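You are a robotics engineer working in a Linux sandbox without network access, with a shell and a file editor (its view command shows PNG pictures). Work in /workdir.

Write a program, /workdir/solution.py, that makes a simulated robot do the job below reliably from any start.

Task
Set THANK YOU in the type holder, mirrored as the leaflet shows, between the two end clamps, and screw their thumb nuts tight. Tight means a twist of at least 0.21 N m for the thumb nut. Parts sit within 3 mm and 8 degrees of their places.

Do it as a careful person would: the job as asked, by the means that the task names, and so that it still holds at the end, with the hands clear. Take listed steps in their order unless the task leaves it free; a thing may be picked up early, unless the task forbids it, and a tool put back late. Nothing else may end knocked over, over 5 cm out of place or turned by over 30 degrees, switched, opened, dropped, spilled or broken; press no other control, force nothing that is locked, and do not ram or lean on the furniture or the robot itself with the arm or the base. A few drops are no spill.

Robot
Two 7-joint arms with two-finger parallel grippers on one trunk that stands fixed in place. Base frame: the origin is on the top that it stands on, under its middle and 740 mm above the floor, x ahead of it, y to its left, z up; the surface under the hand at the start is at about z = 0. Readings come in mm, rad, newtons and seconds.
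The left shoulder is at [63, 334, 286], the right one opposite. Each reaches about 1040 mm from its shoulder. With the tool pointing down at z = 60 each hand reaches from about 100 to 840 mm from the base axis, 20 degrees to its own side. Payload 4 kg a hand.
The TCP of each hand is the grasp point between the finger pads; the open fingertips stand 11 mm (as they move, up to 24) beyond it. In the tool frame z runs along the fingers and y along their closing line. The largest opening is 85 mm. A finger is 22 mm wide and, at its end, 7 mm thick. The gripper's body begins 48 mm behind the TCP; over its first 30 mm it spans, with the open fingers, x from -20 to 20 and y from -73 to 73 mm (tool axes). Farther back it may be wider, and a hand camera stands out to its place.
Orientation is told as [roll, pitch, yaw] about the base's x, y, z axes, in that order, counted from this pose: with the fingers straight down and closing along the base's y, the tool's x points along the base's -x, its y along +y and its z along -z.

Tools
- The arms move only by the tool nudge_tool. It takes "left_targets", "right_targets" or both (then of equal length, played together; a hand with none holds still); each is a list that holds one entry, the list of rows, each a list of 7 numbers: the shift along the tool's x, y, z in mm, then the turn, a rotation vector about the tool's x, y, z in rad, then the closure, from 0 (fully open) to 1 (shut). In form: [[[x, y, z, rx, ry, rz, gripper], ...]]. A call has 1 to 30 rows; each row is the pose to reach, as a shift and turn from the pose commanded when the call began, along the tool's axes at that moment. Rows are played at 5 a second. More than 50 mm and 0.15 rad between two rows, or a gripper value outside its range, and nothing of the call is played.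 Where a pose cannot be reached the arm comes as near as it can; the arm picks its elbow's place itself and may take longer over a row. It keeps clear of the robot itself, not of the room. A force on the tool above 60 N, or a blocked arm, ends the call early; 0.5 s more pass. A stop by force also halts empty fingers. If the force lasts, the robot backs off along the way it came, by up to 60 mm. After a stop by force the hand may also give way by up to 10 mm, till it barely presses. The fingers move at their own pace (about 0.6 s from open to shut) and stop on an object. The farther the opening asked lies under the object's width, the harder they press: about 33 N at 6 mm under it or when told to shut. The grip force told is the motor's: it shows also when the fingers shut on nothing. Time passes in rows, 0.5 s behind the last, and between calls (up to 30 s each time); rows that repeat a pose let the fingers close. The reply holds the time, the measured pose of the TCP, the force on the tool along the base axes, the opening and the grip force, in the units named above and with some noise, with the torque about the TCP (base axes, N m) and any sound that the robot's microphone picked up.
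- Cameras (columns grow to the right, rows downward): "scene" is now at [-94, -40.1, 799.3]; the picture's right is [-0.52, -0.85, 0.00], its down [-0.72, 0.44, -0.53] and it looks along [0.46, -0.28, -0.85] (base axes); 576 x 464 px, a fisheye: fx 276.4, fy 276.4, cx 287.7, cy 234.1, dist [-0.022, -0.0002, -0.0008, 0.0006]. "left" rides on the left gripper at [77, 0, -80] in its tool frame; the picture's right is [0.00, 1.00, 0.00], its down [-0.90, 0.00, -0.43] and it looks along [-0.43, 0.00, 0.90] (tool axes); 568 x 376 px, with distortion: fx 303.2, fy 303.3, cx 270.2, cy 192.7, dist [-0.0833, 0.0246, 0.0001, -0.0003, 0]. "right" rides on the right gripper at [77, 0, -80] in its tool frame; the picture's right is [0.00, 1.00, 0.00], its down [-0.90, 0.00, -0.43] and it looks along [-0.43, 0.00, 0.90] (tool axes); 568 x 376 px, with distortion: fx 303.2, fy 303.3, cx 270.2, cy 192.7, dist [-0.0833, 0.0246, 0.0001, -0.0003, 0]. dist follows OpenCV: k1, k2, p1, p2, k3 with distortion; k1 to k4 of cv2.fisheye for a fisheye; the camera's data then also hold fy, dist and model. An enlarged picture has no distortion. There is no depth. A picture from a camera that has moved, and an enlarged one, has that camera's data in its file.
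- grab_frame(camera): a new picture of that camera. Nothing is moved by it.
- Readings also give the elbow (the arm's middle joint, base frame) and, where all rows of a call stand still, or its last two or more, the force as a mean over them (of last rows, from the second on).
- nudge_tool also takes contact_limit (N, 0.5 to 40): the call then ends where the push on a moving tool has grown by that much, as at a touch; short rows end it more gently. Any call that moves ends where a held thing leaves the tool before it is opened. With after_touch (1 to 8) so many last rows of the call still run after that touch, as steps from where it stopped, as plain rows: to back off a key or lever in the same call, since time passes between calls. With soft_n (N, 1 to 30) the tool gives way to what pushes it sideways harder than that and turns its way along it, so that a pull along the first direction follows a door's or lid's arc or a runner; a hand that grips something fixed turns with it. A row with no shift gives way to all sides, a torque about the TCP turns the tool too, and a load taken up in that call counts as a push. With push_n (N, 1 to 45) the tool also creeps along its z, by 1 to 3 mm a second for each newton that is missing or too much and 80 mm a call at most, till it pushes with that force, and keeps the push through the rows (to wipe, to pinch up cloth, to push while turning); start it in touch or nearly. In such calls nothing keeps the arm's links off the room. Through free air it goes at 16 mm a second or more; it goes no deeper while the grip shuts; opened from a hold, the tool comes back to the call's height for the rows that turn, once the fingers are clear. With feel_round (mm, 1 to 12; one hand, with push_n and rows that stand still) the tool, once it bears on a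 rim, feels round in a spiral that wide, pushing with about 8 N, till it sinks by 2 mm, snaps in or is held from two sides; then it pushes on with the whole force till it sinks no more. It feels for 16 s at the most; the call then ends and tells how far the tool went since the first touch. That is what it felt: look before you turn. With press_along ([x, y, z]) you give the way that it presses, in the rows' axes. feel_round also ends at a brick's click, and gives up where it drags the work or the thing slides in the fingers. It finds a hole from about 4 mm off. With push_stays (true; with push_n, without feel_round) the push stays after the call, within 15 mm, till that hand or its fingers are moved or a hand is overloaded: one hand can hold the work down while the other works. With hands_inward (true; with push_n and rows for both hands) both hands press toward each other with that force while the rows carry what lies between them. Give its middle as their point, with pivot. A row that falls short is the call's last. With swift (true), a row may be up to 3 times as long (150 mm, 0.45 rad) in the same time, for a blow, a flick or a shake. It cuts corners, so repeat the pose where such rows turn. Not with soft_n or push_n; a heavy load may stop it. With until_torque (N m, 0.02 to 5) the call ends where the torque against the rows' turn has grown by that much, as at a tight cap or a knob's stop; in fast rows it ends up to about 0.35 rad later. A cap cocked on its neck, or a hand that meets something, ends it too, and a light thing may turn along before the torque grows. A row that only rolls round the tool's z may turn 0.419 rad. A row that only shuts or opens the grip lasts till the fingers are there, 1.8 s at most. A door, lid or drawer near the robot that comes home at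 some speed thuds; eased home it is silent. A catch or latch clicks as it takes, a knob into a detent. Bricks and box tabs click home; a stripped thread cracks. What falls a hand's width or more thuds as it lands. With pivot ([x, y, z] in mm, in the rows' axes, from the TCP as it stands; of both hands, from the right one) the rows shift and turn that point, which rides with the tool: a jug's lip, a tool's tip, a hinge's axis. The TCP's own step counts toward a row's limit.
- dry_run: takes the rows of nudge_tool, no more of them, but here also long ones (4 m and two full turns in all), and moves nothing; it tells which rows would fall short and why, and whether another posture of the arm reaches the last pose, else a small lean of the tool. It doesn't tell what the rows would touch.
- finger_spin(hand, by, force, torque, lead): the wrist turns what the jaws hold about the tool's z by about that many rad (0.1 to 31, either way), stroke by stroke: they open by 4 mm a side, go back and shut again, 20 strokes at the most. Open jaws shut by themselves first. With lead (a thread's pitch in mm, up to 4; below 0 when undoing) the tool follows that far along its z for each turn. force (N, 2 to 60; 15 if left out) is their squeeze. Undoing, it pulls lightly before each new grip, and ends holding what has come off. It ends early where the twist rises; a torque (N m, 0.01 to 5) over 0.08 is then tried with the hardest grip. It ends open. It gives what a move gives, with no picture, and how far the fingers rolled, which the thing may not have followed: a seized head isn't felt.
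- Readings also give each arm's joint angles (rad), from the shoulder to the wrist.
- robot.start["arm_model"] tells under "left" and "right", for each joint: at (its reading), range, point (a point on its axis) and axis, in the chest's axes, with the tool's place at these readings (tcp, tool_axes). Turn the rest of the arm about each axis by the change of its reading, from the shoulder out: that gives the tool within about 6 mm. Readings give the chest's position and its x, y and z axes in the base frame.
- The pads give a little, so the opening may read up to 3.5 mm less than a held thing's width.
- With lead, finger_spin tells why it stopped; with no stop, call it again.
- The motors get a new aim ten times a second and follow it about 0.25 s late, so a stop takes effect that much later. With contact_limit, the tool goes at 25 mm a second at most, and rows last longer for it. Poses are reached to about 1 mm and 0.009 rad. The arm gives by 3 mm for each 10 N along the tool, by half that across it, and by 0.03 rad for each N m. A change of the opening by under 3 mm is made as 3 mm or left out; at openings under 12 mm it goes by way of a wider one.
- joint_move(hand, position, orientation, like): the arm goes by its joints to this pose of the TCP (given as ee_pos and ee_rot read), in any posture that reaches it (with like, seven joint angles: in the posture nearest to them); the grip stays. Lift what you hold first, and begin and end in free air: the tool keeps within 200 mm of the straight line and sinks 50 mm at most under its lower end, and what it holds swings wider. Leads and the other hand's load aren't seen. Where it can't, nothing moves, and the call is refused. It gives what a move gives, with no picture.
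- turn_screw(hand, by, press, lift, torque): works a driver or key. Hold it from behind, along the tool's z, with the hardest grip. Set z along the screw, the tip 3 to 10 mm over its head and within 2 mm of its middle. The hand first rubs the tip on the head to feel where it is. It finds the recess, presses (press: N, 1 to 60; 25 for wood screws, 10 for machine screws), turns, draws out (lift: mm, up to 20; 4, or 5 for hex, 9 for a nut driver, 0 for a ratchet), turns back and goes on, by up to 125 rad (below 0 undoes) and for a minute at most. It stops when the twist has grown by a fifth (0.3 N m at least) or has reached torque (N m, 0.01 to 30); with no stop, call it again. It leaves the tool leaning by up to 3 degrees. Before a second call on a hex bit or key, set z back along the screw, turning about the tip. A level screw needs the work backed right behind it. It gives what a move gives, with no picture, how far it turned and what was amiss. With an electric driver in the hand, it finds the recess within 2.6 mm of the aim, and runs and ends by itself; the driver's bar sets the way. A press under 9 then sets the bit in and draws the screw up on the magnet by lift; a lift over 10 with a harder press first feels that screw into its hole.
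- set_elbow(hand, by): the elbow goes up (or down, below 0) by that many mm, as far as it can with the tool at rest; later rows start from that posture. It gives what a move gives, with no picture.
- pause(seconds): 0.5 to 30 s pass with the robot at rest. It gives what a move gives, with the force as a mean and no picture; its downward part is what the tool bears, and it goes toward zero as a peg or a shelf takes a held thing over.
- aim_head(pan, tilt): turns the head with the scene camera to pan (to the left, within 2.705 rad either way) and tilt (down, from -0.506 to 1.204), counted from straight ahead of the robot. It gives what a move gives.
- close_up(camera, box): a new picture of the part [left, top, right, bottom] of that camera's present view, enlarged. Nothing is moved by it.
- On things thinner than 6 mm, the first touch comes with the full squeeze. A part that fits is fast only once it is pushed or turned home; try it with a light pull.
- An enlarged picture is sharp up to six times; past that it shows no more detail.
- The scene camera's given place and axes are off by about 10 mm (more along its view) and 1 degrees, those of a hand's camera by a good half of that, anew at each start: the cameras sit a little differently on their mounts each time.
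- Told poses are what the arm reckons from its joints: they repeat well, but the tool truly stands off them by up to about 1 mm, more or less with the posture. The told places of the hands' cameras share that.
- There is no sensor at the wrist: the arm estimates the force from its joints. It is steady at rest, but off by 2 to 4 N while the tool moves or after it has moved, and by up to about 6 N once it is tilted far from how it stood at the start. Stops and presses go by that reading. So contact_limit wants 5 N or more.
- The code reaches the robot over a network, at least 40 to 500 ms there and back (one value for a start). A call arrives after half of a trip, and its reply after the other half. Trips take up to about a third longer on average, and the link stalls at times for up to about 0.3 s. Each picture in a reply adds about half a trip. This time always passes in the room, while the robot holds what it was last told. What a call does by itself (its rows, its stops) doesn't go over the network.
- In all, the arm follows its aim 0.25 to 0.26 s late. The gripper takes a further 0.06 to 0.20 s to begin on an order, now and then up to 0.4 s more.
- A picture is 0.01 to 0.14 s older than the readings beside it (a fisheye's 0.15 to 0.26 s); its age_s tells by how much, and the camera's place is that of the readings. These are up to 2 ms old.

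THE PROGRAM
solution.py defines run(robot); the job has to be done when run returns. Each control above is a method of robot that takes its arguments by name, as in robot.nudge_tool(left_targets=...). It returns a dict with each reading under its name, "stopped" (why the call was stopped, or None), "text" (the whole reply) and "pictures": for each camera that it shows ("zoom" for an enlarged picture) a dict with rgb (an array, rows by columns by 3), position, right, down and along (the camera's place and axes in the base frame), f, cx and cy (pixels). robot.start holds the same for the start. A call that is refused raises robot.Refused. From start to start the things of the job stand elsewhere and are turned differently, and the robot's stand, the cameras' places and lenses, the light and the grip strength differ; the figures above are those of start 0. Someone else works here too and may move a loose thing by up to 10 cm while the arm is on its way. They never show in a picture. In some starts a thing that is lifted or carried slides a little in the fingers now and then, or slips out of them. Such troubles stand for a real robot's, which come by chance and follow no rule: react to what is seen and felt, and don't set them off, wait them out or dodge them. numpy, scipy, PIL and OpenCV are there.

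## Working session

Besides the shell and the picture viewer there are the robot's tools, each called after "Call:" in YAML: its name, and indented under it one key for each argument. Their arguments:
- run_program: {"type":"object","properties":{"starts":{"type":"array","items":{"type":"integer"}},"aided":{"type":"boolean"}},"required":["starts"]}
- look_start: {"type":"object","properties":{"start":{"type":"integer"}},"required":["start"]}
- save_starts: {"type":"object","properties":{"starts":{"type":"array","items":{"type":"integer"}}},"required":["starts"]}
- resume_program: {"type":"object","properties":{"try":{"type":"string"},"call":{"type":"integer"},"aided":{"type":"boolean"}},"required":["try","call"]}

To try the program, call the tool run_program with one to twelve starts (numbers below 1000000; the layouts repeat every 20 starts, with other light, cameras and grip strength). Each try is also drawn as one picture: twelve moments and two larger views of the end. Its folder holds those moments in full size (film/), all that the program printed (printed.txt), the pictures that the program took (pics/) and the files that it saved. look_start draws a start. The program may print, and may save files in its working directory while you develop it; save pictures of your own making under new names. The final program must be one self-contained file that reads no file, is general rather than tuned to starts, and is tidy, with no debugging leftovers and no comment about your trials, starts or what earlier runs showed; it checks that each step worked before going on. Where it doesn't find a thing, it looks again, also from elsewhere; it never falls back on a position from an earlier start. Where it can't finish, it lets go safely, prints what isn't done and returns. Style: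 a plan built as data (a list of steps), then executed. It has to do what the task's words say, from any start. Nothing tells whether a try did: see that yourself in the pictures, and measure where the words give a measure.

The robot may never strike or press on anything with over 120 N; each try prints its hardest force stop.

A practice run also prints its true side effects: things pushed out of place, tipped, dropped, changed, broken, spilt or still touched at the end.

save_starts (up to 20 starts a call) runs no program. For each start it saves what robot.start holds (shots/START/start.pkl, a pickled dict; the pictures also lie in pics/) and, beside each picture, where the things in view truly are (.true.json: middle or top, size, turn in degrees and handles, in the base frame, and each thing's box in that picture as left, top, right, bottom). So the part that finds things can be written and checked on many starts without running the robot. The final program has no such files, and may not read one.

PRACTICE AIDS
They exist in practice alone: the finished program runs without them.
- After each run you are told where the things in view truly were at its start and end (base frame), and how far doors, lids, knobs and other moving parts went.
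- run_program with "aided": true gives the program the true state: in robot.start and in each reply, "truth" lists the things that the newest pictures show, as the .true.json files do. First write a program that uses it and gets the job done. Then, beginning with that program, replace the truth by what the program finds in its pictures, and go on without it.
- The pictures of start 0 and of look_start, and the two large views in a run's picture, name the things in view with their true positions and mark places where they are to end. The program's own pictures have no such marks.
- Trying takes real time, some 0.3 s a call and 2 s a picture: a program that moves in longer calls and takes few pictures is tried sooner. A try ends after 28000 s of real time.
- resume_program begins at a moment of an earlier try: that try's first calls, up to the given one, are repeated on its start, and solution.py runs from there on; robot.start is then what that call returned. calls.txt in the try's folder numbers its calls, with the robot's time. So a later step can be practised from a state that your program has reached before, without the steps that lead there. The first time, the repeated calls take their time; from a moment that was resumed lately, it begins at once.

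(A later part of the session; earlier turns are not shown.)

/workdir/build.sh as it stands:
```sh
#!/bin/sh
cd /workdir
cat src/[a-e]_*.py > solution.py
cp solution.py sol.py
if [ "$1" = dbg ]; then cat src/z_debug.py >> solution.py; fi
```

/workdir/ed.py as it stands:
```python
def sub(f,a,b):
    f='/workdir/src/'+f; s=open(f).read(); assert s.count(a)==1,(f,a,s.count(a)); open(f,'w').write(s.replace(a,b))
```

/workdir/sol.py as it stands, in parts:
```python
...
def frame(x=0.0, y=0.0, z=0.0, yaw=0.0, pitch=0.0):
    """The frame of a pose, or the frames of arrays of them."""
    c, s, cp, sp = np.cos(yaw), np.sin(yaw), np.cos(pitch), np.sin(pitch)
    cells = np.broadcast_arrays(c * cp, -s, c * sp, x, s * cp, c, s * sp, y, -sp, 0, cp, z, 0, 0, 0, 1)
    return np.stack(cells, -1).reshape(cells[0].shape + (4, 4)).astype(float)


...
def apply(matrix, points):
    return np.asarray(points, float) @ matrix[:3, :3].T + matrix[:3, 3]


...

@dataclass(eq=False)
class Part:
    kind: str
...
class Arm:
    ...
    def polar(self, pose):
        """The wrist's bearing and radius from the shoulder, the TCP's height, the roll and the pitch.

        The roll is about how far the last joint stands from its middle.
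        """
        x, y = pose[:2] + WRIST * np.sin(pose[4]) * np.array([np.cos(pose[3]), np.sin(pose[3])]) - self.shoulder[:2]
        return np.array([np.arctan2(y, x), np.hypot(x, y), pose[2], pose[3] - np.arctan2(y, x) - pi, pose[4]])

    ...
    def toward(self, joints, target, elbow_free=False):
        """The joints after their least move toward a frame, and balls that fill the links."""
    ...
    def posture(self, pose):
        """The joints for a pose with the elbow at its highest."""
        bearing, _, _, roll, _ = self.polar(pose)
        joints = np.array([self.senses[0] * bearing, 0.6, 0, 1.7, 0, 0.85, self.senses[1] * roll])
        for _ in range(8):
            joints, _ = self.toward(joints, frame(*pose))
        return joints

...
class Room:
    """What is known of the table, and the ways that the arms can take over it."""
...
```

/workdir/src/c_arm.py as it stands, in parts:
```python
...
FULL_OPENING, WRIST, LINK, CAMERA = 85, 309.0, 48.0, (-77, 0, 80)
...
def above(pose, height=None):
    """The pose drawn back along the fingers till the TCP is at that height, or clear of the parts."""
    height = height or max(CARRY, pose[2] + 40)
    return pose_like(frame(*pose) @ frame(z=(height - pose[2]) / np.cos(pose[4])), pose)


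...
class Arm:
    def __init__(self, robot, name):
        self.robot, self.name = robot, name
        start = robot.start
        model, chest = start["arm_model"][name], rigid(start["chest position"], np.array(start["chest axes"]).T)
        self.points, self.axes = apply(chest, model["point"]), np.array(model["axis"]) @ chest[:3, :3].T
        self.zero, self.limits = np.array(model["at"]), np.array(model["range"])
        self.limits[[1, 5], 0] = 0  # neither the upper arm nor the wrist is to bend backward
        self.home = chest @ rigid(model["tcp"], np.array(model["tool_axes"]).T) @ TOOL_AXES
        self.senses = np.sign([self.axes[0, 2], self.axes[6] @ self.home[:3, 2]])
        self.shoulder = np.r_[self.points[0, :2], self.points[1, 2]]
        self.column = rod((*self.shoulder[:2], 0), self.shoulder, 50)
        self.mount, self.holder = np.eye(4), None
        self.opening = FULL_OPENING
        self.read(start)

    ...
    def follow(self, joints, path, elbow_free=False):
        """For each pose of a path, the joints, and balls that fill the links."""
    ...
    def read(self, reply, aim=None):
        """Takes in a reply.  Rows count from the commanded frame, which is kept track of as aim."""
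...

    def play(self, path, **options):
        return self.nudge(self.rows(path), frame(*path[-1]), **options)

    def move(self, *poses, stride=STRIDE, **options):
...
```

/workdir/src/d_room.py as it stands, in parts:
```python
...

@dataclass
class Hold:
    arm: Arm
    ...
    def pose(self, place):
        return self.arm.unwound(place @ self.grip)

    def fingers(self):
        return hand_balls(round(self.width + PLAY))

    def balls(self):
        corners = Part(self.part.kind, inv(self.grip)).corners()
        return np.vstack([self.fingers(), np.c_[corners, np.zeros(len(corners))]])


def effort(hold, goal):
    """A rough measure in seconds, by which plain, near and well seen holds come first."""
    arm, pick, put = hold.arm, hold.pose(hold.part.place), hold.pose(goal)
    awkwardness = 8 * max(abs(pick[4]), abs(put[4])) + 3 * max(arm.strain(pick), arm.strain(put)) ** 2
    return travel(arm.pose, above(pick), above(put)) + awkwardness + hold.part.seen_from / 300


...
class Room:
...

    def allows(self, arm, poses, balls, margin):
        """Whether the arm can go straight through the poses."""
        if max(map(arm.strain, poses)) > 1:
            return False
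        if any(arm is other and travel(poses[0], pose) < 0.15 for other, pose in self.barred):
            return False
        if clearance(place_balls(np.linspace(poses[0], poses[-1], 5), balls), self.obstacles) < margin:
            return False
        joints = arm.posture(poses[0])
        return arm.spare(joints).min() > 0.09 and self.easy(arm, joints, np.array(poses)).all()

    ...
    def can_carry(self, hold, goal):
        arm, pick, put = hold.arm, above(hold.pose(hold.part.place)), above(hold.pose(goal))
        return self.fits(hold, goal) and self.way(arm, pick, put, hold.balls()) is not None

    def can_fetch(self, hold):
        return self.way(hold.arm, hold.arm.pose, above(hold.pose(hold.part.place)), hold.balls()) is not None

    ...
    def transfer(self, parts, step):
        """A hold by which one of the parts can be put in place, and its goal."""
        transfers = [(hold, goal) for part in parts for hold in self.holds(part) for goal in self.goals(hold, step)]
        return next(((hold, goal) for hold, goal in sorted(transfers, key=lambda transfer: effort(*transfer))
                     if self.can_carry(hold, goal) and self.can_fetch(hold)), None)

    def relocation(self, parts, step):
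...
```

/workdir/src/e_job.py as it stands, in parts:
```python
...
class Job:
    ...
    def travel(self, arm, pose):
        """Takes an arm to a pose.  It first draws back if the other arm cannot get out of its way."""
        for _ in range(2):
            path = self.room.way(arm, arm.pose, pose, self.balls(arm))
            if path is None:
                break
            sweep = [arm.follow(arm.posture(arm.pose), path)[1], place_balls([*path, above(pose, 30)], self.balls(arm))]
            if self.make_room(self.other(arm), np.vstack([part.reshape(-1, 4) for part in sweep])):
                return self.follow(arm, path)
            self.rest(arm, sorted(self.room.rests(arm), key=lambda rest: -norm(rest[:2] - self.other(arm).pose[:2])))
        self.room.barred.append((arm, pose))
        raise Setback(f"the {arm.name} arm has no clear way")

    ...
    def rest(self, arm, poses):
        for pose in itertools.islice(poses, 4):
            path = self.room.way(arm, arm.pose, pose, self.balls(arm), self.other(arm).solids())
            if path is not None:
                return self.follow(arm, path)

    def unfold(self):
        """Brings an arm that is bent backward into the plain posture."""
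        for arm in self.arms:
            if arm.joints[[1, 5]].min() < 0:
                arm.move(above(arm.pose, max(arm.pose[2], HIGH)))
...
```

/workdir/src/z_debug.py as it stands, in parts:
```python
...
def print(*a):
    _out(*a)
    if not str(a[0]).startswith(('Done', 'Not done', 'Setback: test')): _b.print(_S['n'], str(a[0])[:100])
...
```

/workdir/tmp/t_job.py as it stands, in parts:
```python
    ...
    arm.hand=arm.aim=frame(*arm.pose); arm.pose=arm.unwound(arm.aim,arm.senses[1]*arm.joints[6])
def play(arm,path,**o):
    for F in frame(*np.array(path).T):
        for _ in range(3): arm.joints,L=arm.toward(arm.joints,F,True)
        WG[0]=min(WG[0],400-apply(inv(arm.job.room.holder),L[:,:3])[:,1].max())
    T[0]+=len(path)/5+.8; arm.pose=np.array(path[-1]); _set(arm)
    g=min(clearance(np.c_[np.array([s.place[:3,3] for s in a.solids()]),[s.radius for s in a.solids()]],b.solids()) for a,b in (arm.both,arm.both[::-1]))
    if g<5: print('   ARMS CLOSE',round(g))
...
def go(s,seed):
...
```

```bash
cd /workdir && cat > tmp/t_two.py <<'E'
import sys; sys.path.insert(0,'/workdir/tmp')
from t_job import *
import faulthandler; faulthandler.dump_traceback_later(float(sys.argv[3]),exit=True)
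_way=Room.way
def way(room,arm,start,end,balls,others=()):
    t=time.time(); r=_way(room,arm,start,end,balls,others)
    if r is None or time.time()-t>3:
        H=inv(room.holder)
        q=arm.posture(start); L=arm.toward(q,frame(*start))[1]; q2=arm.posture(end); L2=arm.toward(q2,frame(*end))[1]
        print('  way',r is not None,arm.name,'from',apply(H,start[:3]).round(),arm.polar(start),'to',apply(H,end[:3]).round(),arm.polar(end),'wall',[round(400-apply(H,l[:,:3])[:,1].max()) for l in (L,L2)],'sh',apply(H,arm.shoulder).round(),len(others),round(time.time()-t),flush=True)
    return r
Room.way=way
sol.print=lambda *a: print('   ',*a)
go(int(sys.argv[2]),int(sys.argv[1]))
E
export OMP_NUM_THREADS=1; python3 tmp/t_two.py 3 6 120 2>&1 | grep -v "File\|Done" | cut -c1-240 & python3 tmp/t_two.py 3 5 120 2>&1 | grep -v "File\|Done" | cut -c1-240 > tmp/o2.txt; wait; cat tmp/o2.txt
```

```text
START 6 rests [33, 82]
    Setback: the right arm has no clear way.
    Setback: the right arm has no clear way.
  way False right from [-423. -354.  450.] [  2.47 350.   450.     0.22   0.  ] to [-414.  151.   92.] [  1.42 577.16  92.     2.16  -0.  ] wall [712, 249] sh [ -75. -316.  286.] 0 3
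  way False right from [-423. -354.  450.] [  2.47 350.   450.     0.22   0.  ] to [-414.  151.   92.] [  1.42 577.16  92.     2.16  -0.  ] wall [712, 249] sh [ -75. -316.  286.] 0 3
  way False right from [-423. -354.  450.] [  2.47 350.   450.     0.22   0.  ] to [-414.  151.   92.] [  1.42 577.16  92.     2.16  -0.  ] wall [712, 249] sh [ -75. -316.  286.] 0 3
  way False right from [-423. -354.  450.] [  2.47 350.   450.     0.22   0.  ] to [-414.  151.   92.] [  1.42 577.16  92.    -0.19  -0.  ] wall [712, 249] sh [ -75. -316.  286.] 0 2
  way False right from [-423. -354.  450.] [  2.47 350.   450.     0.22   0.  ] to [-414.  151.   92.] [  1.42 577.16  92.    -0.19  -0.  ] wall [712, 249] sh [ -75. -316.  286.] 0 2
  way False right from [-423. -354.  450.] [  2.47 350.   450.     0.22   0.  ] to [-414.  151.   92.] [  1.42 577.16  92.     2.16  -0.  ] wall [712, 249] sh [ -75. -316.  286.] 0 2
  way False right from [-423. -354.  450.] [  2.47 350.   450.     0.22   0.  ] to [-414.  151.   92.] [  1.42 577.16  92.    -0.19  -0.  ] wall [712, 249] sh [ -75. -316.  286.] 0 2
  way False right from [-423. -354.  450.] [  2.47 350.   450.     0.22   0.  ] to [-414.  151.   92.] [  1.42 577.16  92.     2.16  -0.  ] wall [712, 249] sh [ -75. -316.  286.] 0 2
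  way False right from [-423. -354.  450.] [  2.47 350.   450.     0.22   0.  ] to [-414.  151.   92.] [  1.42 577.16  92.    -0.19  -0.  ] wall [712, 249] sh [ -75. -316.  286.] 0 2
  way False right from [-423. -354.  450.] [  2.47 350.   450.     0.22   0.  ] to [-414.  151.   92.] [  1.42 577.16  92.     2.16  -0.  ] wall [712, 249] sh [ -75. -316.  286.] 0 2
  way False right from [-423. -354.  450.] [  2.47 350.   450.     0.22   0.  ] to [-414.  151.   92.] [  1.42 577.16  92.    -0.19  -0.  ] wall [712, 249] sh [ -75. -316.  286.] 0 2
  way False right from [-423. -354.  450.] [  2.47 350.   450.     0.22   0.  ] to [-414.  151.   92.] [  1.42 577.16  92.    -0.19  -0.  ] wall [712, 249] sh [ -75. -316.  286.] 0 2
  way False right from [-423. -354.  450.] [  2.47 350.   450.     0.22   0.  ] to [-414.  151.   92.] [  1.42 577.16  92.     2.16  -0.  ] wall [712, 249] sh [ -75. -316.  286.] 0 3
  way False right from [-423. -354.  450.] [  2.47 350.   450.     0.22   0.  ] to [302.  11.  92.] [ -0.06 499.74  92.     2.14  -0.  ] wall [712, 389] sh [ -75. -316.  286.] 0 3
  way False right from [-423. -354.  450.] [  2.47 350.   450.     0.22   0.  ] to [302.  11.  92.] [ -0.06 499.74  92.     2.14  -0.  ] wall [712, 389] sh [ -75. -316.  286.] 0 3
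  way False right from [-423. -354.  450.] [  2.47 350.   450.     0.22   0.  ] to [302.  11.  92.] [ -0.06 499.74  92.     2.14  -0.  ] wall [712, 389] sh [ -75. -316.  286.] 0 3
  way False right from [-423. -354.  450.] [  2.47 350.   450.     0.22   0.  ] to [-414.  151.   92.] [  1.42 577.16  92.    -0.19  -0.  ] wall [712, 249] sh [ -75. -316.  286.] 0 2
  way False right from [-423. -354.  450.] [  2.47 350.   450.     0.22   0.  ] to [302.  11.  92.] [ -0.06 499.74  92.     2.14  -0.  ] wall [712, 389] sh [ -75. -316.  286.] 0 3
  way False right from [-423. -354.  450.] [  2.47 350.   450.     0.22   0.  ] to [302.  11.  92.] [ -0.06 499.74  92.     2.14  -0.  ] wall [712, 389] sh [ -75. -316.  286.] 0 3
  way False right from [-423. -354.  450.] [  2.47 350.   450.     0.22   0.  ] to [-414.  151.   92.] [  1.42 577.16  92.     2.16  -0.  ] wall [712, 249] sh [ -75. -316.  286.] 0 2
  way False right from [-423. -354.  450.] [  2.47 350.   450.     0.22   0.  ] to [302.  11.  92.] [ -0.06 499.74  92.     2.14  -0.  ] wall [712, 389] sh [ -75. -316.  286.] 0 3
  way False right from [-423. -354.  450.] [  2.47 350.   450.     0.22   0.  ] to [302.  11.  92.] [ -0.06 499.74  92.     2.14  -0.  ] wall [712, 389] sh [ -75. -316.  286.] 0 3
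  way False right from [-423. -354.  450.] [  2.47 350.   450.     0.22   0.  ] to [302.  11.  92.] [ -0.06 499.74  92.     2.14  -0.  ] wall [712, 389] sh [ -75. -316.  286.] 0 3
  way False right from [-423. -354.  450.] [  2.47 350.   450.     0.22   0.  ] to [-414.  151.   92.] [  1.42 577.16  92.    -0.19  -0.  ] wall [712, 249] sh [ -75. -316.  286.] 0 2
  way False right from [-423. -354.  450.] [  2.47 350.   450.     0.22   0.  ] to [-414.  151.   92.] [  1.42 577.16  92.     2.16  -0.  ] wall [712, 249] sh [ -75. -316.  286.] 0 2
  way False right from [-423. -354.  450.] [  2.47 350.   450.     0.22   0.  ] to [302.  11.  92.] [ -0.06 499.74  92.     2.14  -0.  ] wall [712, 389] sh [ -75. -316.  286.] 0 3
  way False right from [-423. -354.  450.] [  2.47 350.   450.     0.22   0.  ] to [-414.  151.   92.] [  1.42 577.16  92.    -0.19  -0.  ] wall [712, 249] sh [ -75. -316.  286.] 0 2
  way False right from [-423. -354.  450.] [  2.47 350.   450.     0.22   0.  ] to [302.  11.  92.] [ -0.06 499.74  92.     2.14  -0.  ] wall [712, 389] sh [ -75. -316.  286.] 0 3
  way False right from [-423. -354.  450.] [  2.47 350.   450.     0.22   0.  ] to [302.  11.  92.] [ -0.06 499.74  92.     1.35  -0.  ] wall [712, 389] sh [ -75. -316.  286.] 0 3
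  way False right from [-423. -354.  450.] [  2.47 350.   450.     0.22   0.  ] to [-414.  151.   92.] [  1.42 577.16  92.     2.16  -0.  ] wall [712, 249] sh [ -75. -316.  286.] 0 2
  way False right from [-423. -354.  450.] [  2.47 350.   450.     0.22   0.  ] to [302.  11.  92.] [ -0.06 499.74  92.     1.35  -0.  ] wall [712, 389] sh [ -75. -316.  286.] 0 3
  way False right from [-423. -354.  450.] [  2.47 350.   450.     0.22   0.  ] to [302.  11.  92.] [ -0.06 499.74  92.     1.35  -0.  ] wall [712, 389] sh [ -75. -316.  286.] 0 3
  way False right from [-423. -354.  450.] [  2.47 350.   450.     0.22   0.  ] to [-414.  151.   92.] [  1.42 577.16  92.    -0.19  -0.  ] wall [712, 249] sh [ -75. -316.  286.] 0 2
  way False right from [-423. -354.  450.] [  2.47 350.   450.     0.22   0.  ] to [-414.  151.   92.] [  1.42 577.16  92.    -0.98  -0.  ] wall [712, 249] sh [ -75. -316.  286.] 0 2
  way False right from [-423. -354.  450.] [  2.47 350.   450.     0.22   0.  ] to [302.  11.  92.] [ -0.06 499.74  92.     1.35  -0.  ] wall [712, 389] sh [ -75. -316.  286.] 0 3
  way False right from [-423. -354.  450.] [  2.47 350.   450.     0.22   0.  ] to [-414.  151.   92.] [  1.42 577.16  92.    -0.98  -0.  ] wall [712, 249] sh [ -75. -316.  286.] 0 3
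  way False right from [-423. -354.  450.] [  2.47 350.   450.     0.22   0.  ] to [302.  11.  92.] [ -0.06 499.74  92.     1.35  -0.  ] wall [712, 389] sh [ -75. -316.  286.] 0 2
  way False right from [-423. -354.  450.] [  2.47 350.   450.     0.22   0.  ] to [302.  11.  92.] [ -0.06 499.74  92.     1.35  -0.  ] wall [712, 389] sh [ -75. -316.  286.] 0 2
Timeout (0:02:00)!
Thread 0x00007f4021ca5780 (most recent call first):
START 5 rests [82, 20]
  way False right from [654. -65. 135.] [  2.84 245.   135.     1.5    0.  ] to [ 221. -237.   92.] [  1.67 503.48  92.     0.84  -0.  ] wall [260, 279] sh [541. 152. 286.] 0 3
  way False right from [654. -65. 135.] [  2.84 245.   135.     1.5    0.  ] to [ 221. -237.   92.] [  1.67 503.48  92.    -2.3   -0.  ] wall [260, 279] sh [541. 152. 286.] 0 4
  way False right from [654. -65. 135.] [  2.84 245.   135.     1.5    0.  ] to [ 221. -237.   92.] [  1.67 503.48  92.     2.41  -0.  ] wall [260, 279] sh [541. 152. 286.] 0 2
  way False right from [654. -65. 135.] [  2.84 245.   135.     1.5    0.  ] to [ 229. -235.   92.] [  1.72 475.38  92.     2.36  -0.1 ] wall [260, 279] sh [541. 152. 286.] 0 2
  way False right from [654. -65. 135.] [  2.84 245.   135.     1.5    0.  ] to [ 213. -238.   92.] [  1.62 532.9   92.     2.46   0.1 ] wall [260, 279] sh [541. 152. 286.] 0 3
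  way False right from [654. -65. 135.] [  2.84 245.   135.     1.5    0.  ] to [ 221. -237.   92.] [  1.67 503.48  92.     0.84  -0.  ] wall [260, 279] sh [541. 152. 286.] 0 4
  way False right from [654. -65. 135.] [  2.84 245.   135.     1.5    0.  ] to [ 236. -234.   92.] [  1.78 449.1   92.     2.3   -0.2 ] wall [260, 279] sh [541. 152. 286.] 0 2
  way False right from [654. -65. 135.] [  2.84 245.   135.     1.5    0.  ] to [ 206. -239.   92.] [  1.58 563.13  92.     2.5    0.2 ] wall [260, 280] sh [541. 152. 286.] 0 4
  way False right from [654. -65. 135.] [  2.84 245.   135.     1.5    0.  ] to [ 220. -229.   92.] [  1.61 478.62  92.     0.9    0.1 ] wall [260, 275] sh [541. 152. 286.] 0 3
  way False right from [654. -65. 135.] [  2.84 245.   135.     1.5    0.  ] to [ 222. -244.   92.] [  1.72 529.99  92.     0.79  -0.1 ] wall [260, 283] sh [541. 152. 286.] 0 4
  way False right from [654. -65. 135.] [  2.84 245.   135.     1.5    0.  ] to [ 219. -221.   92.] [  1.54 455.89  92.     0.97   0.2 ] wall [260, 272] sh [541. 152. 286.] 0 2
  way False right from [654. -65. 135.] [  2.84 245.   135.     1.5    0.  ] to [ 223. -252.   92.] [  1.77 557.65  92.     0.74  -0.2 ] wall [260, 287] sh [541. 152. 286.] 0 7
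  way False right from [654. -65. 135.] [  2.84 245.   135.     1.5    0.  ] to [ 221. -237.   92.] [  1.67 503.48  92.    -0.73  -0.  ] wall [260, 279] sh [541. 152. 286.] 0 4
  way False right from [654. -65. 135.] [  2.84 245.   135.     1.5    0.  ] to [ 217. -214.   92.] [  1.47 435.59  92.     1.04   0.3 ] wall [260, 269] sh [541. 152. 286.] 0 2
  way False right from [654. -65. 135.] [  2.84 245.   135.     1.5    0.  ] to [ 225. -260.   92.] [  1.81 586.1   92.     0.7   -0.3 ] wall [260, 291] sh [541. 152. 286.] 0 7
  way False right from [654. -65. 135.] [  2.84 245.   135.     1.5    0.  ] to [ 229. -235.   92.] [  1.72 475.38  92.    -0.78   0.1 ] wall [260, 279] sh [541. 152. 286.] 0 4
  views [6, 6] t 398 cpu 73 wall 115 end z [330, 330]
```

```bash
cd /workdir && python3 - <<'E'
from ed import sub
sub('d_room.py', "@dataclass\nclass Hold:", "@dataclass(eq=False)\nclass Hold:")
sub('d_room.py', '''    def allows(self, arm, poses, balls, margin):''', '''    def way_on(self, arm, end, balls):
        """The way from where an arm stands.  If it is hemmed in where it rests, it first goes back as it came."""
        path = self.way(arm, arm.pose, end, balls)
        if path is None and arm.way_back:
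            onward = self.way(arm, arm.way_back[-1], end, balls)
            return None if onward is None else np.vstack([arm.way_back, onward])
        return path

    def allows(self, arm, poses, balls, margin):''')
sub('d_room.py', "return self.way(hold.arm, hold.arm.pose, above(hold.pose(hold.part.place)), hold.balls()) is not None", "return self.way_on(hold.arm, above(hold.pose(hold.part.place)), hold.fingers()) is not None")
sub('d_room.py', '''        return next(((hold, goal) for hold, goal in sorted(transfers, key=lambda transfer: effort(*transfer))
                     if self.can_carry(hold, goal) and self.can_fetch(hold)), None)
''', '''        can_fetch = cache(self.can_fetch)
        return next(((hold, goal) for hold, goal in sorted(transfers, key=lambda transfer: effort(*transfer))
                     if can_fetch(hold) and self.can_carry(hold, goal)), None)
''')
sub('e_job.py', "path = self.room.way(arm, arm.pose, pose, self.balls(arm))\n", "path = self.room.way_on(arm, pose, self.balls(arm))\n")
sub('e_job.py', '''            if path is not None:
                return self.follow(arm, path)

    def unfold''', '''            if path is not None:
                way_back = [*path[-2::-1], arm.pose, *arm.way_back]
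                self.follow(arm, path)
                arm.way_back = way_back
                return

    def unfold''')
sub('c_arm.py', "        self.opening = FULL_OPENING\n        self.read(start)", "        self.opening, self.way_back = FULL_OPENING, []\n        self.read(start)")
sub('c_arm.py', '''    def play(self, path, **options):
''', '''    def play(self, path, **options):
        self.way_back = []
''')
s=open('tmp/t_job.py').read()
s=s.replace("def play(arm,path,**o):\n","def play(arm,path,**o):\n    arm.way_back=[]\n")
open('tmp/t_job.py','w').write(s)
E
./build.sh; export OMP_NUM_THREADS=1; python3 tmp/t_two.py 3 6 200 2>&1 | grep -v "File\|Done" | cut -c1-200 > tmp/o1.txt & python3 tmp/t_two.py 3 5 200 2>&1 | grep -v "File\|Done" | cut -c1-200 > tmp/o2.txt; wait; head -20 tmp/o1.txt; head -12 tmp/o2.txt
```

```text
START 6 rests [33, 82]
    Setback: the right arm has no clear way.
    Setback: the right arm has no clear way.
  way False right from [-423. -354.  450.] [  2.47 350.   450.     0.22   0.  ] to [-414.  151.   92.] [  1.42 577.16  92.     2.16  -0.  ] wall [712, 249] sh [ -75. -316.  286.] 0 1
  way False right from [-423. -354.  450.] [  2.47 350.   450.     0.22   0.  ] to [-414.  151.   92.] [  1.42 577.16  92.     2.16  -0.  ] wall [712, 249] sh [ -75. -316.  286.] 0 1
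  views [6, 6] t 436 cpu 25 wall 85 end z [450, 330]
START 5 rests [82, 20]
  way False right from [654. -65. 135.] [  2.84 245.   135.     1.5    0.  ] to [ 221. -237.   92.] [  1.67 503.48  92.     0.84  -0.  ] wall [260, 279] sh [541. 152. 286.] 0 3
  way False right from [654. -65. 135.] [  2.84 245.   135.     1.5    0.  ] to [ 221. -237.   92.] [  1.67 503.48  92.     0.84  -0.  ] wall [260, 279] sh [541. 152. 286.] 0 4
  views [6, 6] t 382 cpu 21 wall 115 end z [330, 330]
```

```bash
cd /workdir && export OMP_NUM_THREADS=1 && cp sol.py tmp/sol_snapshot.py && (nohup sh -c 'for s in 1 2 4 5 6 7; do timeout 900 python3 tmp/t_job.py $s 0 1 2 3 4 5 6 7 8 9 10 11 12 13 14 16 17 18 19; done' > tmp/kin_all.txt 2>&1 &) ; (nohup sh -c 'for s in 11 12 13; do timeout 1200 python3 tmp/t_tip.py $s 0 1 2 3 4 5 6 7 8 9 10 11 12 13 14 16 17 18 19; done' > tmp/tip_all.txt 2>&1 &) ; ./build.sh dbg; grep -n "^_LIMIT" solution.py
```

```text
1793:_LIMIT = 2500; _NOSPIN = False; _DROP = 0
```

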